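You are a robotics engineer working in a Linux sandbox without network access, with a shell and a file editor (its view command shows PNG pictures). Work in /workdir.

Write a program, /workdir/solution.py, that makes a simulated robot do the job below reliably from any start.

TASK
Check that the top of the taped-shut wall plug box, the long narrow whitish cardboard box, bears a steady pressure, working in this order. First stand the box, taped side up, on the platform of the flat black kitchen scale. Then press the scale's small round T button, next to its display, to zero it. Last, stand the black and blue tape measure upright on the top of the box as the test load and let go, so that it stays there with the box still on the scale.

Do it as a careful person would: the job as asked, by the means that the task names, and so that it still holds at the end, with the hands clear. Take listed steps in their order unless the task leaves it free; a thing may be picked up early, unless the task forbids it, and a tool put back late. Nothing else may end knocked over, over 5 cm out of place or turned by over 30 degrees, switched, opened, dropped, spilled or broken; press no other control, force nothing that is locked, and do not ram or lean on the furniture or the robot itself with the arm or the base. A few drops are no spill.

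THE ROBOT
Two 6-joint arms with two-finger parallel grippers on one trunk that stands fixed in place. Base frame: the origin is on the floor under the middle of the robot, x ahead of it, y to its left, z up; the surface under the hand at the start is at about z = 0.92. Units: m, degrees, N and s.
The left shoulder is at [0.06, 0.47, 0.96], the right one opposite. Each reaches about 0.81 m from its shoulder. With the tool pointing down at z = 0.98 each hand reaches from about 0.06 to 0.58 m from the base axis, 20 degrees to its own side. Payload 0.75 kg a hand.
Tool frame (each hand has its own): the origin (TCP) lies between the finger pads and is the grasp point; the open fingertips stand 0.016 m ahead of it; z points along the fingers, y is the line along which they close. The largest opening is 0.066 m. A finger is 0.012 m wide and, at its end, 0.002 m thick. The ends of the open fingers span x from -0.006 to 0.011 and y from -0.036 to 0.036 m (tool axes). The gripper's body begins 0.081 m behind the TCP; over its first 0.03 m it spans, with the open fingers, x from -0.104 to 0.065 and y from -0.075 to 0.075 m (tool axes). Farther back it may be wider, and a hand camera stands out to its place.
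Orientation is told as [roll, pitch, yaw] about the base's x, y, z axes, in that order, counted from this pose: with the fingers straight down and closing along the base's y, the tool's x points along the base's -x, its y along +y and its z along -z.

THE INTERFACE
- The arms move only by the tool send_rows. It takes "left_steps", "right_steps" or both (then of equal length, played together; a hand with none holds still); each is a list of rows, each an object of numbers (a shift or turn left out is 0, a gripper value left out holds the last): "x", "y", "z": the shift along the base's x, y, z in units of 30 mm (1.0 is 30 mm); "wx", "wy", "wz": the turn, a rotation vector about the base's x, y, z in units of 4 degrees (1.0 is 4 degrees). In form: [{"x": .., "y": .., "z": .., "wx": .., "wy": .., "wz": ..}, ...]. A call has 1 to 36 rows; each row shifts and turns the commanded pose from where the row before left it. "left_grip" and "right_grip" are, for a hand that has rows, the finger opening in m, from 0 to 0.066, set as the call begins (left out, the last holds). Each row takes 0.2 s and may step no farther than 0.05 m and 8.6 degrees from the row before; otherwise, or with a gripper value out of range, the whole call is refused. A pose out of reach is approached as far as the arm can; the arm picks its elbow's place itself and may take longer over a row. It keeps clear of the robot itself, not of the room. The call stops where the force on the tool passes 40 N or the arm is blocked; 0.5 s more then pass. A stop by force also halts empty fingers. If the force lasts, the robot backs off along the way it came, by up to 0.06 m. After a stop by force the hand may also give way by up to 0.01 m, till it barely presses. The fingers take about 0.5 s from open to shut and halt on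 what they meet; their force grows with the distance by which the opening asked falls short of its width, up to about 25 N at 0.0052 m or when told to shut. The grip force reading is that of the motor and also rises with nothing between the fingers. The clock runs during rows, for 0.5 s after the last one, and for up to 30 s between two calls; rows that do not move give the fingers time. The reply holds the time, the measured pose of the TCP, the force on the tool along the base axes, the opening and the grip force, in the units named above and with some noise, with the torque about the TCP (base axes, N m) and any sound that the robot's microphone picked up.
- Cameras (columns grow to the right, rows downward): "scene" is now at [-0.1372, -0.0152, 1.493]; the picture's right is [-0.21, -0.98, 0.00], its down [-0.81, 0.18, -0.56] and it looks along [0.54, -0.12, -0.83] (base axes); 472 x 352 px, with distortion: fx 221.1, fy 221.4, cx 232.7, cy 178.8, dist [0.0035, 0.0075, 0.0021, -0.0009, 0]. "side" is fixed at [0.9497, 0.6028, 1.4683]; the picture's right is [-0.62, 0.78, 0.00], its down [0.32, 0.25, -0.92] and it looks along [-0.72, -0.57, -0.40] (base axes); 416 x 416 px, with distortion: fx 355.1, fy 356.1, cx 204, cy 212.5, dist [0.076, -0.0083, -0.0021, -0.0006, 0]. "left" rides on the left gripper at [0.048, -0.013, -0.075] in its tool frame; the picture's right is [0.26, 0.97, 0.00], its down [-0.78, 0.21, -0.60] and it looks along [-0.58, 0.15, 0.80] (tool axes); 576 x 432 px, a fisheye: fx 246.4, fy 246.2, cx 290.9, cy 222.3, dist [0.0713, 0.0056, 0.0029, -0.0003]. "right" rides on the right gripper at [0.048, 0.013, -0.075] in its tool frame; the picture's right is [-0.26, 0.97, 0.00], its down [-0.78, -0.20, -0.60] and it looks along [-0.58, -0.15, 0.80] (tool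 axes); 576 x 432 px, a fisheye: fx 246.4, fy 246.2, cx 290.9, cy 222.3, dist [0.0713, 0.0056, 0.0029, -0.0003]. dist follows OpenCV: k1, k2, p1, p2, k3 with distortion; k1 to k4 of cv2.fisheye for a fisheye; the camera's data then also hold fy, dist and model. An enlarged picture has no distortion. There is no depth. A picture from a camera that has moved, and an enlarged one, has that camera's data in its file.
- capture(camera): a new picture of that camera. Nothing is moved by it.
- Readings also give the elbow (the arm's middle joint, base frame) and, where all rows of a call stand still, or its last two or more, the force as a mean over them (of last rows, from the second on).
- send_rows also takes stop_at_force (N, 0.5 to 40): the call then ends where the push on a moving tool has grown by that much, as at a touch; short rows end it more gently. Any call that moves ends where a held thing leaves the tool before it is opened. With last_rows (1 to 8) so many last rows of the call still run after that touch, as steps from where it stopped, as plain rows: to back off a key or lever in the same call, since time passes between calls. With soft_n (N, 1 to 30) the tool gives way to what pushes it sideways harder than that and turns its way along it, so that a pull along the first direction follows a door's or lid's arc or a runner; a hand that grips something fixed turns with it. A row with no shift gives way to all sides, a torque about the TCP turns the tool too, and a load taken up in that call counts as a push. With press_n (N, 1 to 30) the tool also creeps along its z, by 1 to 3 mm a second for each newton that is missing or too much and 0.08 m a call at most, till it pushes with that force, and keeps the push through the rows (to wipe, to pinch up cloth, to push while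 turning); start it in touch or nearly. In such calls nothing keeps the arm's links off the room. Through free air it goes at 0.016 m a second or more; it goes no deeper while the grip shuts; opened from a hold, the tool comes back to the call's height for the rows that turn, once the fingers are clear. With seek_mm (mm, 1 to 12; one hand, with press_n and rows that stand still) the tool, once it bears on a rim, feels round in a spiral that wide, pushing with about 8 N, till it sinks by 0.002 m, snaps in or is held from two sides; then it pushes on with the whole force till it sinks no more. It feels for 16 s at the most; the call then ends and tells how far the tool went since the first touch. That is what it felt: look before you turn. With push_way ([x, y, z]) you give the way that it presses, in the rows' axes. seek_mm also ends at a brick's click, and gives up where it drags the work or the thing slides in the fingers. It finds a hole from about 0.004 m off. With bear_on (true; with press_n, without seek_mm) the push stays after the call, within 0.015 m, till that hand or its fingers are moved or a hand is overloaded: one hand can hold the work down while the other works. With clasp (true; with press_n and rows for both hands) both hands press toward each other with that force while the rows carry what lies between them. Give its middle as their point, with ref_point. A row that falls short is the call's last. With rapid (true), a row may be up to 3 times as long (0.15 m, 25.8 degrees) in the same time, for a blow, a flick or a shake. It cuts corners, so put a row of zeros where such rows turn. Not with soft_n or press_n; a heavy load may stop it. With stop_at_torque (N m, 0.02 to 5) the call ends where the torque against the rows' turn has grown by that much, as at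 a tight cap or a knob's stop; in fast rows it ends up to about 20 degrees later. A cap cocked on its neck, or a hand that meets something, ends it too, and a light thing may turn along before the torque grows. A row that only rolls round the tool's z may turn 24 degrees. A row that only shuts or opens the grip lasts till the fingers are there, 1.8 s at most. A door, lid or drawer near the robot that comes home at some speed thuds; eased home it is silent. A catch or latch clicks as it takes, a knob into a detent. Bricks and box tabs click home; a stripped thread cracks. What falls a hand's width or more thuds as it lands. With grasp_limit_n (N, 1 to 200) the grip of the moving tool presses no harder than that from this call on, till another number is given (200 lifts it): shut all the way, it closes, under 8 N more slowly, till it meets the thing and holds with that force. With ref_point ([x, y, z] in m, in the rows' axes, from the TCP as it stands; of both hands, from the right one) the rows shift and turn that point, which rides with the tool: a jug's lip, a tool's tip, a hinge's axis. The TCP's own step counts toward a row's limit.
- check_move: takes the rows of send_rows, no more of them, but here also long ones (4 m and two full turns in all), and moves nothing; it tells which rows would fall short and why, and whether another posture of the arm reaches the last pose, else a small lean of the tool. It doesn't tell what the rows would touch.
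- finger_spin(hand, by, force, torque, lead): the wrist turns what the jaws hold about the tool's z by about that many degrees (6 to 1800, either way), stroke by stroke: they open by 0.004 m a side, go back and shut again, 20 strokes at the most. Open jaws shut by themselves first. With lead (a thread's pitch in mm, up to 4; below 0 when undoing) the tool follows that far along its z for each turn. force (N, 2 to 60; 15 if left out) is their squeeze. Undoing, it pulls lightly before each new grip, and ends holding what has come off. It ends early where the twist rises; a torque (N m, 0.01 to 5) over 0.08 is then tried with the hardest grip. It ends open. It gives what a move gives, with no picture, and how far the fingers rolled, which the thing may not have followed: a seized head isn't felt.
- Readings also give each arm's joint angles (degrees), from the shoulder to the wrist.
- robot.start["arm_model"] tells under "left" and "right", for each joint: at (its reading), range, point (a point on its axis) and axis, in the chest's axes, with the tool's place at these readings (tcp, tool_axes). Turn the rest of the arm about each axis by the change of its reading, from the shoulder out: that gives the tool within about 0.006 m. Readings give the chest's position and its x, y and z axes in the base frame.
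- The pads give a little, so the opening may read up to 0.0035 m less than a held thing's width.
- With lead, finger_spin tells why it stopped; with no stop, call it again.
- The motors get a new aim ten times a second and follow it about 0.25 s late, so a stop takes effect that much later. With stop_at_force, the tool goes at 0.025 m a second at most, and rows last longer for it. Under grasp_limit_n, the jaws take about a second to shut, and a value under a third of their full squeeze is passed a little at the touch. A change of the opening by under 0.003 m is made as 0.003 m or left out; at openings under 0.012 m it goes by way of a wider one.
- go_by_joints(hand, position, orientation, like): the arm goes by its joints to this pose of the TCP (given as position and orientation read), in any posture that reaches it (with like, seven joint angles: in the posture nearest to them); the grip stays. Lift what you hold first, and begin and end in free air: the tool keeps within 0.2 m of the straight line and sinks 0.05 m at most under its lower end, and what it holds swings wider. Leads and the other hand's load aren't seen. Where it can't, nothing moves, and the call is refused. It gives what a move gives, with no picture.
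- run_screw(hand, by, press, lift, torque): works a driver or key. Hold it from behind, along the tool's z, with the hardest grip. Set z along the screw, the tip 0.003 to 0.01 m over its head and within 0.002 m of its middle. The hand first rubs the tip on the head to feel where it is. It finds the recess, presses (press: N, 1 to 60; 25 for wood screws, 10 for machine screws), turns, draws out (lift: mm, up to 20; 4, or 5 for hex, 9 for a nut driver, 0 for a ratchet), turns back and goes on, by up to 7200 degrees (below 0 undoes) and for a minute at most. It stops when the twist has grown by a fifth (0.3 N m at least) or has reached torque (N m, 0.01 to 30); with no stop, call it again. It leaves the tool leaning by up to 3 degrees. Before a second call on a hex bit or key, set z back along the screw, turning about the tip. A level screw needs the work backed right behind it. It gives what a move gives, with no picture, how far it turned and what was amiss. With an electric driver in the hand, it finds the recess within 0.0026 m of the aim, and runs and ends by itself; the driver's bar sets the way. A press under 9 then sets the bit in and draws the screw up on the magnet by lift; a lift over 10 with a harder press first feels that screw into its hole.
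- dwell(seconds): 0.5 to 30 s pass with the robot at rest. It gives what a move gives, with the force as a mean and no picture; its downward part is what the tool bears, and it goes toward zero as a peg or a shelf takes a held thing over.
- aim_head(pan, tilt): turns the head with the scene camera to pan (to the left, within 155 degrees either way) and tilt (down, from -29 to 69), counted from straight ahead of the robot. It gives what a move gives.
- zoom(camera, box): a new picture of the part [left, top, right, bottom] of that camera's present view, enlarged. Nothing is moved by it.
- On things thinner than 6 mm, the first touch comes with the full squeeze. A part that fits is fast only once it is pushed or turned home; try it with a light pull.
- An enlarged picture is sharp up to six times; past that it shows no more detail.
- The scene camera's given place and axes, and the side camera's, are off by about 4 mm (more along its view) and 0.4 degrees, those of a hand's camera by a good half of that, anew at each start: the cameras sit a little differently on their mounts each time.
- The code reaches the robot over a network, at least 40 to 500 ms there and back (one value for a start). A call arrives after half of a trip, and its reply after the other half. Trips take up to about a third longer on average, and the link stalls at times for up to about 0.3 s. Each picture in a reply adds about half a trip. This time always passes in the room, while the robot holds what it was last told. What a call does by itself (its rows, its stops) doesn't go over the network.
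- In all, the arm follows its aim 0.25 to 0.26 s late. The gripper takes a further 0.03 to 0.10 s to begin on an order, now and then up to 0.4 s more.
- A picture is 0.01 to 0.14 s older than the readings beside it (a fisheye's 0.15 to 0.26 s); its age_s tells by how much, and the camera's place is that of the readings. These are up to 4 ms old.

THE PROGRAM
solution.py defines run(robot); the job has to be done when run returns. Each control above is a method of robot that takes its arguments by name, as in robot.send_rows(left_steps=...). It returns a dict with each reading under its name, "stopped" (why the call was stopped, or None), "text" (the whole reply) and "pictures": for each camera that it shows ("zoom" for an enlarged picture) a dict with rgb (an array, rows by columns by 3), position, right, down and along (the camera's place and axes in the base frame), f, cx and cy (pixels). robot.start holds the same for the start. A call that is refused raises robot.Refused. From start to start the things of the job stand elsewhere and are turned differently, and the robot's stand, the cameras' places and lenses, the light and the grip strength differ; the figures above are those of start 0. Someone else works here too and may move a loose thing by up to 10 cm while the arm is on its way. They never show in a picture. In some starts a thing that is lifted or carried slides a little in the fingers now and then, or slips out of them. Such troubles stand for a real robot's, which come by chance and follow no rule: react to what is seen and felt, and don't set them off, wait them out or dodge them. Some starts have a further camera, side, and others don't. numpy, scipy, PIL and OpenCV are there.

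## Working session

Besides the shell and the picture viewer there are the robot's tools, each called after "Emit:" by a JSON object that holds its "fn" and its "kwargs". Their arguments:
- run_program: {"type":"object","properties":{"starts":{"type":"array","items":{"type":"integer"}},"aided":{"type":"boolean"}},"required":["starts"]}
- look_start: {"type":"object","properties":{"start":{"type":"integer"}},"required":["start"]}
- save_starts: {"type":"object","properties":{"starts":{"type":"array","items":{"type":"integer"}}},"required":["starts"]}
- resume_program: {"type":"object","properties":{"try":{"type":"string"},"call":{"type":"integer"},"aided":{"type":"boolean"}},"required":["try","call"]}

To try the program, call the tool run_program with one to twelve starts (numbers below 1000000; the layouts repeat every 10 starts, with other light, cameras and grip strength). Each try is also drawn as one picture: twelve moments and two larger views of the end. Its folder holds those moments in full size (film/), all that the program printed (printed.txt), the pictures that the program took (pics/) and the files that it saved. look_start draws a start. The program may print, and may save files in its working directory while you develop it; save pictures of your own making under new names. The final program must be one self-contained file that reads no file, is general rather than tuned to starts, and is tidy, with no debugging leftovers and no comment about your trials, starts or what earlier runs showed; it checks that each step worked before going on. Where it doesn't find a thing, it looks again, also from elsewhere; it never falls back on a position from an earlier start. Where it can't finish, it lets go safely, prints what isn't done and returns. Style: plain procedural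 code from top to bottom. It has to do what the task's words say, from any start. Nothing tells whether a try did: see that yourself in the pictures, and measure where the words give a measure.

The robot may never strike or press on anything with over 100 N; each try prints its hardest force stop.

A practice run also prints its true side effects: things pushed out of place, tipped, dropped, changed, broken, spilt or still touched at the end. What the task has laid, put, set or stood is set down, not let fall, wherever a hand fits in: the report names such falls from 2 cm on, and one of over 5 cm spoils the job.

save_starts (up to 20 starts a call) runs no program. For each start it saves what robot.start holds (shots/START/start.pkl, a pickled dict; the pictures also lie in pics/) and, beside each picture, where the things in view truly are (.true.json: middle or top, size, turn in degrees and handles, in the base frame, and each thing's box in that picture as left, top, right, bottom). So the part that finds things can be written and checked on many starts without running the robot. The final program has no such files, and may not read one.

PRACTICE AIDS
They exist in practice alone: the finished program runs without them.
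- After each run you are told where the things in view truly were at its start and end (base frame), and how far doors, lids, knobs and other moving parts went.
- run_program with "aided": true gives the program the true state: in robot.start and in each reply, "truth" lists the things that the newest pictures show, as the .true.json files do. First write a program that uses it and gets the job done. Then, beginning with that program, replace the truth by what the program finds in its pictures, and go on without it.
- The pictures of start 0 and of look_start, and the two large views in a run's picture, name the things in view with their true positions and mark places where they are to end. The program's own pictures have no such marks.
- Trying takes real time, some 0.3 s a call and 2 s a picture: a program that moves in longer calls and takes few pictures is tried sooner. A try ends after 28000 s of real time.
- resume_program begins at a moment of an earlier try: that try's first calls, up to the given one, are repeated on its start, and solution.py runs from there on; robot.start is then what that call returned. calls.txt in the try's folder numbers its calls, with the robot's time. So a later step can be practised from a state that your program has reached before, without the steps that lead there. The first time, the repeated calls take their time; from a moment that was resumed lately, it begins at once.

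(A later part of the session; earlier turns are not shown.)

```bash
cd /workdir && wc -l src/*.py && cat build.py && cat src/arm.py
```

```text
  164 src/arm.py
   33 src/dev.py
   91 src/edges.py
   31 src/exp.py
   43 src/exp2.py
   61 src/find.py
  189 src/job.py
   77 src/look.py
   82 src/plan.py
   50 src/scale.py
   98 src/tape.py
   82 src/things.py
 1001 total
import sys,re
final='final' in sys.argv
parts=['arm','edges','things','tape','scale','find','look','plan','job']
alt=[a for a in sys.argv[1:] if a!='final']
s=''.join(open(f'/workdir/src/{p}.py').read() for p in parts+alt)
if final: s=''.join(l for l in s.splitlines(True) if not l.rstrip().endswith('#DEV'))
else: s+=open('/workdir/src/dev.py').read()
compile(s,'solution.py','exec')
open('/workdir/solution.py','w').write(s)
print(len(s.splitlines()),'lines')
from itertools import product

import cv2
import numpy as np
from scipy import ndimage
from scipy.optimize import least_squares
from scipy.spatial.transform import Rotation

UP = np.array([0.0, 0.0, 1.0])
DOWN = np.diag([-1.0, 1.0, -1.0])
SIDE = {"left": 1.0, "right": -1.0}
UPPER_ARM, FOREARM, HAND = 0.3059, 0.300, 0.200
state = {}


def turn(axis, degrees):
    return Rotation.from_euler(axis, degrees, degrees=True).as_matrix()


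def spin(vector):
    return cv2.Rodrigues(np.asarray(vector, float))[0]


def spin_of(R):
    return Rotation.from_matrix(R).as_rotvec()


def wrap(degrees, period=360.0):
    return (degrees + period / 2) % period - period / 2


def heading(degrees):
    return np.array([np.cos(np.radians(degrees)), np.sin(np.radians(degrees)), 0.0])


def tool_axes(azimuth, tilt):
    return turn("z", azimuth) @ turn("y", -tilt) @ DOWN


def shoulder(hand):
    return np.array([0.06, 0.47 * SIDE[hand], 0.96])


FOREARM_TO_TOOL = np.array([[0.0, 0.0, 1.0], [0.0, 1.0, 0.0], [-1.0, 0.0, 0.0]])


def joints_for(hand, p, R):
    w = p - HAND * R[:, 2] - shoulder(hand)
    d = np.linalg.norm(w)
    swing, rise = np.arctan2(w[1], w[0]), np.arcsin(w[2] / d)
    a = np.arccos(np.clip((d * d + UPPER_ARM ** 2 - FOREARM ** 2) / (2 * d * UPPER_ARM), -1, 1))
    b = np.arccos(np.clip((d * d + FOREARM ** 2 - UPPER_ARM ** 2) / (2 * d * FOREARM), -1, 1))
    M = (spin([0, 0, swing]) @ spin([0, b - rise, 0])).T @ R @ FOREARM_TO_TOOL.T
    wrist = [np.arctan2(M[1, 0], -M[2, 0]), np.arccos(np.clip(M[0, 0], -1, 1)), np.arctan2(M[0, 1], M[0, 2])]
    return np.degrees([swing, rise + a, rise - b] + wrist), d


def pose_for(hand, q):
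    swing, upper, fore, roll, bend, twist = np.radians(q)
    Z = spin([0, 0, swing])
    F = Z @ spin([0, -fore, 0])
    R = F @ spin([roll, 0, 0]) @ spin([0, bend, 0]) @ spin([twist, 0, 0]) @ FOREARM_TO_TOOL
    elbow = shoulder(hand) + UPPER_ARM * Z @ [np.cos(upper), 0, np.sin(upper)]
    return elbow + FOREARM * F[:, 0] + HAND * R[:, 2], R


def read_pose(hand):
    reply = state["reply"]
    R = Rotation.from_euler("xyz", reply[hand + "_orientation"], degrees=True).as_matrix() @ DOWN
    return np.array(reply[hand + "_position"], float), R


def play(robot, hand, poses, **options):
    for first in range(0, len(poses), 36):
        rows = []
        for p, R in poses[first:first + 36]:
            p0, R0 = state[hand]
            step = np.r_[(p - p0) / 0.03, np.degrees(spin_of(R @ R0.T)) / 4]
            rows.append(dict(zip(("x", "y", "z", "wx", "wy", "wz"), step.tolist())))
            state[hand] = (p, R)
        state["reply"] = robot.send_rows(**{hand + "_steps": rows}, **options)
        if state["reply"]["stopped"]:
            dev("STOP", state["reply"]["stopped"])  #DEV
            state[hand] = read_pose(hand)
            return False
    return True


def eased(length):
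    n = int(np.ceil(1.5 * length))
    t = np.arange(1, n + 1) / max(n, 1)
    return t * t * (3 - 2 * t) if n > 2 else t if n else np.ones(1)


def line(start, end, step=0.03):
    (p0, R0), (p1, R1) = start, end
    w = spin_of(R1 @ R0.T)
    length = max(np.linalg.norm(p1 - p0) / step, np.degrees(np.linalg.norm(w)) / (200 * step))
    return [(p0 + t * (p1 - p0), spin(t * w) @ R0) for t in eased(length)]


def swing(hand, start, end):
    q0, q1 = joints_for(hand, *start)[0], joints_for(hand, *end)[0]
    fine = [pose_for(hand, q0 + t * (q1 - q0)) for t in np.linspace(0, 1, 21)]
    rate = max(max(np.linalg.norm(b[0] - a[0]) / 0.04, np.degrees(np.linalg.norm(spin_of(b[1] @ a[1].T))) / 8)
               for a, b in zip(fine, fine[1:]))
    return [pose_for(hand, q0 + t * (q1 - q0)) for t in eased(max(20 * rate, np.abs(q1 - q0).max() / 12))]


def nudge(robot, hand, goal, step=0.015, **options):
    """Shift the command by what the measured pose lacks of the goal."""
    (p, R), (p0, R0) = read_pose(hand), state[hand]
    return play(robot, hand, line(state[hand], (p0 + goal[0] - p, goal[1] @ R.T @ R0), step), **options)


def settle(robot, hand, goal, tolerance=0.002, tries=3, step=0.015):
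    for _ in range(tries):
        if not nudge(robot, hand, goal, step):
            return False
        if np.linalg.norm(goal[0] - read_pose(hand)[0]) < tolerance:
            break
    return True


def grip(robot, hand, width, rows=4, **options):
    play(robot, hand, [state[hand]] * rows, **{hand + "_grip": width}, **options)
    return state["reply"][hand + "_grip_width"]


def chained(outer, inner):
    return outer[0] + outer[1] @ inner[0], outer[1] @ inner[1]


def inverse(pose):
    return -pose[0] @ pose[1], pose[1].T


def raised(pose, height):
    return pose[0] + height * UP, pose[1]


def park(robot, hand):
    rest = np.array([0.27, 0.52 * SIDE[hand], 1.18]), tool_axes(10 * SIDE[hand], 10)
    if np.linalg.norm(state[hand][0] - rest[0]) > 0.01:
        play(robot, hand, swing(hand, state[hand], rest), **{hand + "_grip": 0.066})


def project(pic, X):
    d = np.asarray(X, float) - pic["position"]
    x, y, z = d @ pic["right"], d @ pic["down"], d @ pic["along"]
    k = pic.get("dist")
    if pic.get("model") == "fisheye":
        r = np.hypot(x, y) + 1e-12
        t = np.arctan2(r, z)
        s = t * (1 + t * t * (k[0] + t * t * (k[1] + t * t * (k[2] + t * t * k[3])))) / r
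        x, y = x * s, y * s
    else:
        z = np.maximum(z, 1e-3)
        x, y = x / z, y / z
        if k is not None:
            r = x * x + y * y
            s = 1 + r * (k[0] + r * (k[1] + r * k[4]))
            x, y = x * s + 2 * k[2] * x * y + k[3] * (r + 2 * x * x), y * s + k[2] * (r + 2 * y * y) + 2 * k[3] * x * y
    return np.stack([pic["cx"] + pic["f"] * x, pic["cy"] + pic.get("fy", pic["f"]) * y], axis=-1)
```

```bash
cd /workdir && cat src/edges.py src/things.py
```

```text
def sample(layer, uv):
    flat = uv.reshape(-1, uv.shape[-2], 2).astype(np.float32)
    return cv2.remap(layer, flat, None, cv2.INTER_LINEAR, borderValue=0).reshape(uv.shape[:-1])


def whiteness(pic):
    rgb = pic["rgb"].astype(np.float32)
    least = rgb.min(axis=2)
    warmth = cv2.GaussianBlur(rgb[..., 0] - rgb[..., 2], (0, 0), 0.8)
    return np.log(np.maximum(least - 0.8 * np.maximum(warmth - 0.08 * least, 0), 0.5 * least) + 15)


def dotted(segments, spacing, least):
    points, ways = [], []
    for a, b in segments:
        a, b = np.asarray(a, float), np.asarray(b, float)
        length = np.linalg.norm(b - a)
        n = max(least, int(length / spacing))
        points += [a + (b - a) * (i + 1) / (n + 1) for i in range(n)]
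        ways += [(b - a) / length] * n
    return np.array(points), np.array(ways)


def shifted(pose, x):
    """The pose moved by x: a shift in the base frame, then a turn about its own origin."""
    x = np.asarray(x, float)
    return pose[0] + x[..., :3], Rotation.from_rotvec(x[..., 3:]).as_matrix() @ pose[1]


def placed(pose, points):
    return pose[0][..., None, :] + points @ np.swapaxes(pose[1], -1, -2)


def edge_pixels(pic, pose, edges):
    """Where the edge points show, and the unit normals to their left."""
    uv = project(pic, placed(pose, edges[0]))
    way = project(pic, placed(pose, edges[0] + 0.001 * edges[1])) - uv
    return uv, way[..., ::-1] * [1, -1] / (np.linalg.norm(way, axis=-1, keepdims=True) + 1e-9)


def slopes(layer, blur):
    soft = cv2.GaussianBlur(layer, (0, 0), blur)
    return [cv2.Sobel(soft, cv2.CV_32F, 1 - k, k, scale=2.5 * blur / 8) for k in (0, 1)]


def edge_score(pic, slope, pose, edges, step):
    uv, normal = edge_pixels(pic, pose, edges)
    return np.tanh((sample(slope[0], uv) * normal[..., 0] + sample(slope[1], uv) * normal[..., 1]) / step)


def climb(score, spread, blurs, seed, count=900):
    """Cross-entropy search for the offset that scores best, from coarse to fine."""
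    random = np.random.default_rng(seed)
    best, cover = np.zeros(len(spread)), np.diag(np.square(spread))
    for blur in blurs:
        x = random.multivariate_normal(best, cover, count)
        x[0] = best
        value = score(x, blur) - 0.004 * np.square(x / spread).sum(axis=1)
        elite = x[np.argsort(-value)[:count // 25]]
        best = elite[:4].mean(axis=0)
        cover = 1.3 * (elite - best).T @ (elite - best) / len(elite) + np.diag(np.square(0.01 * spread))
    return best


def nearest_steps(layers, uv, normal, reach, signed):
    offsets = np.arange(-reach - 2, reach + 2.1, 0.25)
    rays = uv[:, None] + offsets[None, :, None] * normal[:, None]
    rises = [ndimage.gaussian_filter1d(sample(layer, rays), 3.0, order=1)[:, 8:-8] * 10 for layer in layers]
    rise = rises[0] if signed else np.mean(np.abs(rises), axis=0)
    k = np.argmax(rise, axis=1)
    height, width = layers[0].shape
    inside = (np.abs(uv - [width / 2, height / 2]) < [width / 2 - reach - 3, height / 2 - reach - 3]).all(axis=1)
    return offsets[8:-8][k], rise.max(axis=1) * ((k > 0) & (k < rise.shape[1] - 1)), inside


def snap(pic, layers, pose, edges, x, spread, step, signed=True):
    """Least-squares fit of the edges to the nearest steps in brightness, and the share that found one."""
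    for reach in (4, 3, 2, 2):
        uv, normal = edge_pixels(pic, shifted(pose, x), edges)
        offset, rise, inside = nearest_steps(layers, uv, normal, reach, signed)
        good = inside & (rise > step)
        goal = (uv + offset[:, None] * normal)[good]

        def misfit(y):
            off = ((project(pic, placed(shifted(pose, y), edges[0][good])) - goal) * normal[good]).sum(axis=1)
            return np.r_[off / np.sqrt(np.sqrt(1 + off * off / 0.25)), y / spread]

        x = least_squares(misfit, x, x_scale=spread, max_nfev=15).x
    return x, good & (np.abs(offset) <= 1.0), inside


BENCH = 0.92
BOX = np.array([0.200, 0.060, 0.090])
SCALE_HEIGHT = 0.018
FINGER = np.array([[0.0083, 0.034, 0.0175], [-0.0024, 0.034, 0.0175], [0.019, 0.0537, -0.033],
                   [-0.0237, 0.0392, -0.05], [0.0004, 0.0359, -0.006], [-0.0167, 0.0401, -0.058]])
ORIGIN = (np.zeros(3), np.eye(3))


def spread_of(across, height, lean, yaw):
    return np.array([across, across, height, *np.radians([lean, lean, yaw])])


def box_edges(pose, eye, spacing=0.007):
    """The outline of the box and the rim of its top, each with the brighter side on its left."""
    eye = (eye - pose[0]) @ pose[1]
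    sides = {}
    for k in range(3):
        for sign in (-1, 1):
            if sign * eye[k] > BOX[k] / 2 + 0.04 * np.linalg.norm(eye):
                n, u, v = sign * np.eye(3)[k], sign * np.eye(3)[(k + 1) % 3], np.eye(3)[(k + 2) % 3]
                ring = [tuple((n + a * u + b * v) * BOX / 2) for a, b in ((-1, -1), (1, -1), (1, 1), (-1, 1))]
                sides.update({(ring[i - 1], ring[i]): k for i in range(4)})
    return dotted([e for e in sides if e[::-1] not in sides], spacing, 16)


def fit_edges(pic, layer, pose, edges_of, spread, blurs):
    slope = {blur: slopes(layer, blur) for blur in set(blurs)}
    fits = []
    for seed in range(4):
        edges = edges_of(pose, pic["position"])
        x = climb(lambda x, blur: edge_score(pic, slope[blur], shifted(pose, x), edges, 0.6).mean(axis=1), spread, blurs, seed)
        edges = edges_of(shifted(pose, x), pic["position"])
        x, found, inside = snap(pic, [layer], pose, edges, x, spread, 0.1)
        sharp = edge_score(pic, slope[blurs[-1]], shifted(pose, x), edges, 0.6).sum() / max(inside.sum(), 30)
        fits.append((sharp - 0.004 * np.square(x / spread).sum(), shifted(pose, x), found.sum() / max(inside.sum(), 30)))
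    return max(fits, key=lambda fit: fit[0])[1:]


def without_print(layer, size):
    return cv2.morphologyEx(layer, cv2.MORPH_CLOSE, cv2.getStructuringElement(cv2.MORPH_ELLIPSE, (size, size)))


def fit_box(pic, pose, spread, in_front=None):
    """The box's pose and the share of its outline found; in_front is the hull of what may hide it."""
    def edges_of(pose, eye):
        points, ways = box_edges(pose, eye)
        if in_front is None:
            return points, ways
        hull = cv2.convexHull(project(pic, in_front).astype(np.float32))
        depth = np.array([cv2.pointPolygonTest(hull, uv.tolist(), True) for uv in project(pic, placed(pose, points))])
        free = depth <= max(0, np.percentile(depth, 20))
        return points[free], ways[free]

    layer = without_print(whiteness(pic), 7)
    return fit_edges(pic, layer, pose, edges_of, spread, (8, 6, 5, 4, 3, 3, 2, 2, 1.5, 1.5, 1, 1))


def finger_edges():
    pairs = ((0, 1), (0, 2), (1, 3), (4, 5))
    return dotted([(FINGER[a] * [1, s, 1], FINGER[b] * [1, s, 1]) for s in (-1, 1) for a, b in pairs], 0.003, 4)


def in_frame(pic, pose):
    """The picture with its camera's place told in the frame of the pose."""
    return dict(pic, position=(pic["position"] - pose[0]) @ pose[1],
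                **{k: pic[k] @ pose[1] for k in ("right", "down", "along")})


def fit_fingers(pics):
    layers = [whiteness(pic) for pic in pics]
    edges, spread = finger_edges(), spread_of(0.003, 0.003, 0.6, 0.6)
    slope = {blur: [slopes(layer, blur) for layer in layers] for blur in (3, 2, 1)}

    def score(x, blur):
        return np.mean([np.abs(edge_score(pics[0], s, shifted(ORIGIN, x), edges, 0.25)) for s in slope[blur]], axis=(0, 2))

    fits = [snap(pics[0], layers, ORIGIN, edges, climb(score, spread, (3, 3, 2, 2, 1, 1, 1), seed), spread, 0.06, False)
            for seed in range(5)]
    x, found, _ = max(fits, key=lambda fit: score(fit[0][None], 1)[0])
    return shifted(ORIGIN, x), found.mean()
```

```bash
cd /workdir && cat src/tape.py src/scale.py src/find.py
```

```text
def blueness(pic):
    """How much each pixel has of the tape measure's royal blue; greener blues count as none."""
    rgb = np.log(cv2.GaussianBlur(pic["rgb"].astype(np.float32), (0, 0), 0.7) + 12)
    green, blue = (rgb[..., k] - rgb[..., 0] - np.median(rgb[..., k] - rgb[..., 0]) for k in (1, 2))
    return np.clip((blue - 0.2) / 0.25, 0, 1) * np.clip((0.42 * blue - green + 0.03) / 0.04, 0, 1)


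def slab(outline, low, high):
    return np.array([[x, y, z] for x, z in outline for y in (low, high)])


def oval(x, z, long, short, lean=0.0, count=28):
    a = np.linspace(0, 2 * np.pi, count, endpoint=False)
    c, s = np.cos(np.radians(lean)), np.sin(np.radians(lean))
    return np.c_[long * np.cos(a), short * np.sin(a)] @ [[c, s], [-s, c]] + [x, z]


def oblong(x, z, long, short):
    return [[x + a * long, z + b * short] for a in (-1, 1) for b in (-1, 1)]


def disc(side):
    rim, face = oval(-0.002, -0.001, 0.0267, 0.0267), oval(-0.002, -0.001, 0.0252, 0.0252)
    return np.r_[slab(rim, 0.016 * side, 0.0176 * side), slab(face, 0.0192 * side, 0.0192 * side)]


TAPE_PARTS = {
    "body": slab(np.r_[oval(-0.002, -0.001, 0.033, 0.033), [[-0.0355, -0.0335], [0.0355, -0.0335], [0.0345, -0.01]]],
                 -0.016, 0.016),
    "label disc": disc(-1),
    "clip disc": disc(1),
    "label": slab(oblong(-0.002, -0.001, 0.0195, 0.0115), -0.0192, -0.0192),
    "clip": slab(oblong(-0.002, -0.001, 0.011, 0.0235), 0.019, 0.0198),
    "lock": np.r_[slab(oval(0.0213, 0.0259, 0.0095, 0.0028, -35, 12), -0.0036, 0.0036),
                  slab(oval(0.0213, 0.0259, 0.0057, 0.0017, -35, 12), -0.0072, 0.0072)]}


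def draw_tape(pic, pose, corner, size, shrink):
    """The blue that the tape measure shows in this pose, painted from back to front."""
    eye = (pic["position"] - pose[0]) @ pose[1]
    back, front = (["clip disc", "clip"], ["label disc", "label"])[::1 if eye[1] < 0 else -1]
    lock = TAPE_PARTS["lock"].mean(axis=0)
    order = back[::-1] + (["body", "lock"] if (eye - lock) @ lock > 0 else ["lock", "body"]) + front
    canvas = np.zeros((size * 3, size * 3), np.uint8)
    for name in order:
        uv = ((project(pic, placed(pose, TAPE_PARTS[name])) - corner) / shrink * 3 + 1) * 16
        hull = cv2.convexHull(np.clip(uv, -1e5, 1e5).astype(np.int32))
        cv2.fillConvexPoly(canvas, hull, 255 if name.endswith(("disc", "lock")) else 0, cv2.LINE_8, 4)
    return cv2.resize(canvas, (size, size), interpolation=cv2.INTER_AREA).astype(np.float32) / 255


def tape_window(pic, pose, size):
    blue = blueness(pic)
    half = 0.075 * pic["f"] / np.linalg.norm(pose[0] - pic["position"])
    shrink, corner = 2 * half / size, project(pic, pose[0]) - half
    grid = np.stack(np.meshgrid(np.arange(size), np.arange(size)), axis=-1) * shrink + corner
    return sample(cv2.GaussianBlur(blue, (0, 0), 0.3 * shrink), grid), sample(np.ones_like(blue), grid), corner, shrink


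def slid_onto_blue(pic, pose, window, reach):
    """The pose shifted across the view to where its blue pattern matches best."""
    seen, valid, corner, shrink = window
    drawn = cv2.GaussianBlur(draw_tape(pic, pose, corner, len(seen), shrink), (0, 0), 1.5)
    n = int(reach * len(seen) / 0.15)
    match = cv2.matchTemplate(np.pad(seen, n), drawn, cv2.TM_CCORR)
    v, u = np.unravel_index(match.argmax(), match.shape)
    slope = (project(pic, pose[0] + 0.001 * np.eye(3)) - project(pic, pose[0])).T / 0.001
    return np.r_[np.linalg.pinv(slope) @ np.array([u - n, v - n]) * shrink, 0, 0, 0]


def fit_tape(pic, starts, spread, size=120):
    """The pose near one of the starts that best explains the blue in the picture, and how well it does."""
    window = seen, valid, corner, shrink = tape_window(pic, starts[0], size)
    probe = spread_of(0.0006, 0.0006, 1.2, 1.2)
    fits = [(0, pose, slid_onto_blue(pic, pose, window, k * spread[0] + 0.004)) for pose in starts for k in (1, 3)]
    for blur in (3, 1.8, 1):
        def misfit(pose, x):
            gap = draw_tape(pic, shifted(pose, x), corner, size, shrink) * valid - seen
            return np.r_[cv2.GaussianBlur(gap, (0, 0), blur)[::2, ::2].ravel() * blur, 0.7 * x / spread]

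        for k, (_, pose, x) in enumerate(fits):
            r = misfit(pose, x)
            for _ in range(7):
                J = np.array([misfit(pose, x + d) - misfit(pose, x - d) for d in np.diag(probe)]).T / 2
                step = np.linalg.lstsq(J, -r, rcond=None)[0] * probe
                r2, x2 = min(((misfit(pose, x + a * step), x + a * step) for a in (2, 1, 0.4)), key=lambda t: t[0] @ t[0])
                if r2 @ r2 > r @ r - 0.05:
                    break
                r, x = r2, x2
            fits[k] = (r @ r, pose, x)
        fits = sorted(fits, key=lambda fit: fit[0])[:max(1, len(fits) // 3)]
    pose = shifted(*fits[0][1:])
    drawn = cv2.GaussianBlur(draw_tape(pic, pose, corner, size, shrink) * valid, (0, 0), 1)
    outline = cv2.convexHull(((project(pic, placed(pose, TAPE_PARTS["body"] * [1.1, 1.5, 1.1])) - corner) / shrink).astype(np.int32))
    seen = cv2.GaussianBlur(seen * cv2.fillConvexPoly(np.zeros_like(seen), outline, 1), (0, 0), 1)
    return pose, float((drawn * seen).sum() / np.sqrt(np.square(drawn).sum() * np.square(seen).sum() + 1e-6))


DISPLAY = np.array([-0.0865, 0.0, 0.0])
BUTTON = np.array([-0.086, -0.0553, 0.003])
PAN = np.array([0.018, 0.0, 0.0])


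def frame_of(centre, long, short):
    ring = [centre + [a * long, b * short, 0] for a, b in ((-1, -1), (1, -1), (1, 1), (-1, 1))]
    return [(ring[i - 1], ring[i]) for i in range(4)]


def panel_edges(pose=None, eye=None):
    """The display's frame and the letter T on the button, in the frame of the scale's top."""
    letter = [(BUTTON + a, BUTTON + b) for a, b in (
        ([0.0045, -0.004, 0], [0.0045, 0.004, 0]), ([-0.005, -0.001, 0], [0.003, -0.001, 0]),
        ([0.003, 0.001, 0], [-0.005, 0.001, 0]))]
    return dotted(frame_of(DISPLAY, 0.0125, 0.0305) + letter, 0.003, 6)


def scale_edges(pose=None, eye=None):
    rim = [([-0.09, -0.085, -0.002], [0.09, -0.085, -0.002]), ([0.11, -0.065, -0.001], [0.11, 0.065, -0.001]),
           ([0.09, 0.085, -0.002], [-0.09, 0.085, -0.002])]
    return dotted(frame_of(DISPLAY, 0.0125, 0.0305) + [edge[::-1] for edge in rim], 0.006, 8)


def fit_scale(pic, pose, spread):
    return fit_edges(pic, without_print(whiteness(pic), 5), pose, scale_edges, spread, (6, 5, 4, 3, 2, 2, 1.5, 1))


def fit_panel(pic, pose, spread):
    return fit_edges(pic, whiteness(pic), pose, panel_edges, spread, (12, 10, 8, 6, 4, 3, 2, 2, 1.5, 1.5, 1, 1))


def display_text(pic, scale):
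    """'zero' or 'load' as the display shows, or None where it can't be read."""
    grid = np.stack(np.meshgrid(np.linspace(0.0105, -0.0105, 43), np.linspace(0.0285, -0.0285, 115), [0.0], indexing="ij"), -1)
    grey = sample(pic["rgb"][..., 1].astype(np.float32), project(pic, placed(scale, DISPLAY + grid[:, :, 0])))
    paper = without_print(grey, 15)
    if paper.min() < 0.45 * paper.max():
        return None
    ink = grey < 0.62 * paper
    labels, count = ndimage.label(ink.sum(axis=0) >= 3)
    glyphs = [ink[:, part[0]] for part in ndimage.find_objects(labels)]
    if not glyphs or not 40 < ink.sum() < 0.5 * ink.size:
        return None
    holes, count = ndimage.label(ndimage.binary_fill_holes(glyphs[0]) & ~glyphs[0])
    tall = [part[0].stop - part[0].start for part in ndimage.find_objects(holes)]
    span = np.ptp(np.flatnonzero(labels))
    return "zero" if span < 68 and max(tall, default=0) >= 16 else "load"


def upright(x, y, z, yaw):
    return np.array([x, y, z], float), turn("z", yaw)


def yaw_of(pose):
    return np.degrees(np.arctan2(pose[1][1, 0], pose[1][0, 0]))


def bench_grid(z, step):
    return np.stack(np.meshgrid(np.arange(0.2, 0.7, step), np.arange(-0.6, 0.6, step), [z], indexing="ij"), -1)[:, :, 0]


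def strongest(places, value, count, apart):
    """The indices of the highest values whose places lie apart."""
    value, best = value.copy(), []
    while len(best) < count and value.max() > -np.inf:
        best.append(int(value.argmax()))
        value[np.linalg.norm(places - places[best[-1]], axis=1) < apart] = -np.inf
    return best


def box_guesses(pic):
    layer = without_print(whiteness(pic), 3)
    slope, grid = slopes(layer, 2.0), bench_grid(BENCH + BOX[2] / 2, 0.008)
    bright = sample(layer, project(pic, grid))
    places, poses, value = grid[bright > np.median(bright) + 0.25], [], []
    cells = np.round(places[:, :2] / 0.08)
    for cell in np.unique(cells, axis=0):
        near = places[(cells == cell).all(axis=1)]
        for yaw in range(0, 180, 8):
            edges = box_edges((near.mean(axis=0), turn("z", yaw)), pic["position"])
            score = edge_score(pic, slope, (near, turn("z", yaw)), (edges[0][::3], edges[1][::3]), 0.6).mean(axis=1)
            poses.append((near[score.argmax()], turn("z", yaw)))
            value.append(score.max())
    return [poses[k] for k in strongest(np.array([p[0] for p in poses]), np.array(value), 3, 0.06)] if poses else []


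def scale_guesses(pic):
    layer = whiteness(pic)
    grid = bench_grid(BENCH + SCALE_HEIGHT, 0.004)
    view = sample(layer, project(pic, grid))
    spot = cv2.GaussianBlur(view, (0, 0), 2.5) - ndimage.percentile_filter(view, 70, size=21)
    slope, poses, value = slopes(without_print(layer, 3), 1.2), [], []
    for k in strongest(grid.reshape(-1, 3), spot.ravel(), 12, 0.04):
        near = grid.reshape(-1, 3)[k] + np.mgrid[-0.012:0.0121:0.004, -0.012:0.0121:0.004, 0:1].reshape(3, -1).T
        for yaw in range(0, 360, 5):
            R = turn("z", yaw)
            score = edge_score(pic, slope, (near - R @ DISPLAY, R), scale_edges(), 0.5).mean(axis=1)
            poses.append((near[score.argmax()] - R @ DISPLAY, R))
            value.append(score.max())
    return [poses[k] for k in strongest(np.array([p[0] for p in poses]), np.array(value), 3, 0.04)]


def tape_guesses(pic):
    grid = bench_grid(BENCH + 0.04, 0.004)
    blue = cv2.GaussianBlur(sample(blueness(pic), project(pic, grid)), (0, 0), 5).ravel()
    places = grid.reshape(-1, 3)
    spots = [places[k] for k in strongest(places, blue, 7, 0.07) if blue[k] > 0.004]
    return [upright(x, y, BENCH + 0.0335, 0) for x, y, _ in sorted(spots, key=lambda spot: spot[0])]
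```

```bash
cd /workdir && cat src/look.py src/plan.py src/dev.py
```

```text
def close_up(robot, point, radius):
    scene = state["scene"]
    height, width = scene["rgb"].shape[:2]
    half = min(radius * scene["f"] / np.linalg.norm(point - scene["position"]), height / 2 - 1) * np.array([width / height, 1])
    middle = np.clip(project(scene, point), half, [width, height] - half)
    return robot.zoom(camera="scene", box=np.r_[middle - half, middle + half].round().astype(int).tolist())["pictures"]["zoom"]


def hand_view(robot, hand):
    """A picture from the hand, its camera placed as the fingers in it show."""
    state["reply"] = robot.dwell(seconds=0.5)
    tool = read_pose(hand)
    pic = in_frame(robot.capture(camera=hand)["pictures"][hand], tool)
    views = state.setdefault((hand, "views"), [])
    if state["reply"][hand + "_grip_width"] > 0.0655 and len(views) < 3:
        views.append(pic)
        state[hand, "fingers"], share = fit_fingers(views)
        dev("fingers", hand, state[hand, "fingers"][0] * 1e3, share)  #DEV
    return in_frame(in_frame(pic, state[hand, "fingers"]), inverse(tool))


def check_box(robot, guess):
    pose, share = fit_box(close_up(robot, guess[0], 0.15), guess, spread_of(0.012, 0.006, 0.6, 6))
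    dev("box", pose, share)  #DEV
    return pose if share > 0.7 else None


def check_scale(robot, guess):
    pose, share = fit_scale(close_up(robot, guess[0], 0.14), guess, spread_of(0.008, 0.006, 0.5, 4))
    dev("scale", pose, share)  #DEV
    return pose if share > 0.6 else None


def check_tape(robot, guess):
    starts = [(guess[0], turn("z", yaw)) for yaw in range(0, 360, 20)]
    pose, match = fit_tape(close_up(robot, guess[0], 0.09), starts, spread_of(0.012, 0.005, 0.6, 12))
    dev("tape", pose, match)  #DEV
    return pose if match > 0.85 else None


def find(robot, guesses_of, check, expected=None):
    for pan, tilt in ((0, 45), (22, 50), (-22, 50), (0, 38)):
        if state.get("head") != (pan, tilt):
            state["head"], state["reply"] = (pan, tilt), robot.aim_head(pan=pan, tilt=tilt)
        state["scene"] = robot.capture(camera="scene")["pictures"]["scene"]
        for guess in ([expected] if expected else []) + guesses_of(state["scene"]):
            pose = check(robot, guess)
            if pose:
                return pose
    return None


def read_display(robot, scale):
    pic = close_up(robot, placed(scale, DISPLAY[None])[0], 0.09)
    pose, share = fit_edges(pic, whiteness(pic), scale, panel_edges, spread_of(0.004, 0.002, 0.3, 1), (6, 4, 3, 2, 1))
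    return display_text(pic, pose) if share > 0.6 else None


def aligned(pose, like):
    """The pose or its half turn, whichever points the way of the other."""
    return pose if pose[1][:, 0] @ like[1][:, 0] > 0 else (pose[0], pose[1] @ turn("z", 180))


def seen_from_hand(robot, hand, kind, guess, spread, in_front=None):
    """Where the thing is in the frame of this hand's readings, or None."""
    pic = hand_view(robot, hand)
    if kind == "tape":
        pose, share = fit_tape(pic, [guess, (guess[0], guess[1] @ turn("z", 180))], spread)
    elif kind == "box":
        pose, share = fit_box(pic, guess, spread, in_front)
    else:
        pose, share = fit_panel(pic, guess, spread)
    dev("hand sees", kind, pose, share, true(kind))  #DEV
    keep(kind, pic, guess, spread, pose, share, in_front)  #DEV
    return aligned(pose, guess) if share > 0.65 else None


HALF = {"box": BOX / 2, "tape": np.array([0.036, 0.020, 0.0335])}
GRASP = {"box": np.array([-0.032, 0.0, 0.023]), "tape": np.array([-0.004, 0.0, 0.012])}
TILTS = {"box": range(25, 56, 5), "tape": range(25, 61, 5)}
GRIPPER = np.array([[0, 0.036, 0.016], [0, -0.036, 0.016], [0.065, 0, -0.085], [0, 0.08, -0.085], [0, -0.08, -0.085],
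                    [-0.104, 0, -0.09], [0.04, 0, -0.14], [0.04, 0, -0.2]])
CORNERS = np.mgrid[-1:2, -1:2:2, -1:2:2].reshape(3, -1).T
HOVER = 0.03


def strain(hand, pose):
    """How near the pose is to the arm's limits; over 1 is out of bounds."""
    (_, upper, _, roll, bend, twist), reach = joints_for(hand, *pose)
    return max((reach - 0.5) / 0.085, (0.3 - reach) / 0.1, (40 - bend) / 28, (bend - 90) / 28,
               (abs(roll) - 100) / 60, (abs(twist) - 100) / 60, (upper - 110) / 40, 0)


def bearing(hand, point):
    d = point - shoulder(hand)
    return np.degrees(np.arctan2(d[1], d[0]))


def level(pose, height):
    return upright(*pose[0][:2], height, yaw_of(pose))


def gap(points, kind, pose):
    """The least distance from the points to a thing."""
    return np.linalg.norm(np.maximum(np.abs((points - pose[0]) @ pose[1]) - HALF[kind], 0), axis=1).min()


def standoff(thing, hold, back, up):
    """The tool's pose behind and above its place on the thing."""
    p, R = chained(thing, hold)
    return p - back * np.cross(R[:, 1], UP) + up * UP, R


def best_plan(kind, start, landings, others):
    """The hand, hold and route that take the thing to one of the landings with the least strain, or None.

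    A landing is the tool's azimuth there, the thing's middle, and the point from which it is brought in."""
    plans = []
    for hand, end, tilt, lift in product(SIDE, (0, 180), TILTS[kind], (0.04, 0.095)):
        hold = turn("z", end) @ GRASP[kind], tool_axes(end, tilt)
        reaching = [standoff(start, hold, back, up) for back, up in ((0.04, 0.13), (0.02, 0.06), (0, 0))]
        for azimuth, middle, entry in landings:
            goal = middle, turn("z", azimuth - end)
            route = [raised(start, lift), (np.r_[entry[:2], max(middle[2] + HOVER, start[0][2] + lift)], goal[1]),
                     raised(goal, HOVER)]
            worst = max(strain(hand, pose) for pose in reaching + [chained(route[-1], hold)])
            if worst < 1:
                way = route[:1] + line(*route[:2], 0.05)
                worst = max([worst] + [strain(hand, chained(pose, hold)) for pose in way + line(*route[1:], 0.05)])
                swept = np.concatenate([placed(pose, GRIPPER) for pose in reaching + [chained(pose, hold) for pose in way]]
                                       + [placed(pose, CORNERS * HALF[kind]) for pose in way])
                if worst < 1 and all(gap(swept, *other) > 0.025 for other in others):
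                    plans.append((max(worst, 0.6) + 0.016 * tilt + 8 * lift, hand, hold, route, goal))
    return min(plans, key=lambda plan: plan[0])[1:] if plans else None


def landings_on_scale(scale):
    """Across the platform, so that the display and the button stay free."""
    middle = chained(scale, (PAN + BOX[2] / 2 * UP, ORIGIN[1]))[0]
    azimuths = yaw_of(scale) + np.array([-90, -80, -70, -60, -50, 75, 85, 95])
    return [(a, middle - 0.013 * heading(a), middle - 0.17 * heading(a) - 0.03 * scale[1][:, 0]) for a in azimuths]


def landings_on_box(box):
    middle = box[0] + (BOX[2] / 2 + HALF["tape"][2]) * UP
    front = -np.sign(box[1][0, 1]) * box[1][:, 1]
    return [(a, middle, middle - 0.08 * heading(a) + 0.10 * front) for a in range(-90, 91, 10)]


def plan_move(kind, start, landings, others):
    """A plan to the landings, or else to a free spot on the bench from which a hand can take it there."""
    plan = best_plan(kind, start, landings, others)
    for y, azimuth in product((0.0, 0.08, -0.08), (0, 30, -30)):
        spot = upright(0.335 - HALF[kind][0] / 4, y, BENCH + HALF[kind][2], azimuth)
        if not plan and best_plan(kind, spot, landings, others):
            plan = best_plan(kind, start, [(a, spot[0], spot[0]) for a in (azimuth, azimuth + 180)], others)
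    return plan


import pickle, os
LOG = []
def fmt(a):
    if isinstance(a, tuple) and len(a) == 2 and np.shape(a[1]) == (3, 3):
        e = Rotation.from_matrix(a[1]).as_euler('xyz', degrees=True)
        return f"<{np.round(a[0], 4).tolist()} {np.round(e, 1).tolist()}>"
    if isinstance(a, np.ndarray): return str(np.round(a, 1).tolist())
    if isinstance(a, (float, np.floating)): return f"{a:.4g}"
    return str(a)
def dev(*a):
    with open('log.txt', 'a') as f: f.write(f"[{state.get('n',0)} {state['reply']['time']}] " + ' '.join(map(fmt, a)) + '\n')
class Spy:
    def __init__(s, r): s.r = r; s.start = r.start; s.Refused = r.Refused
    def __getattr__(s, name):
        def call(**k):
            out = getattr(s.r, name)(**k); state['n'] = state.get('n', 0) + 1
            if out.get('truth'): state.setdefault('truth', {}).update({t['name']: t for t in out['truth']})
            LOG.append((state['n'], name, {a: b for a, b in k.items() if 'steps' not in a}, {a: b for a, b in out.items() if a not in ('pictures',)}, {h: state.get(h) for h in SIDE}, {h: state.get((h, 'fingers')) for h in SIDE}))
            return out
        return call
def true(name):
    t = state.get('truth', {}).get({'box': 'wall plug box', 'tape': 'tape measure', 'scale': 'kitchen scale tare button'}[name])
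    if t and name == 'scale': return f"TRUE button {t['centre']} now {t['now']}"
    return t and f"TRUE {t['centre']} yaw {t['yaw']} tilt {t['tilt']} z {t['foot_top_z']}"
KEPT = []
def keep(kind, pic, guess, spread, pose, share, extra=None):
    KEPT.append(dict(n=state.get('n'), kind=kind, pic=pic, guess=guess, spread=spread, pose=pose, share=share, extra=extra, truth=dict(state.get('truth', {})), tool={h: read_pose(h) for h in SIDE}))
_run = run
def run(robot):
    try: _run(Spy(robot))
    finally: pickle.dump(LOG, open('calls.pkl', 'wb')); pickle.dump(KEPT, open('kept.pkl', 'wb'))
```

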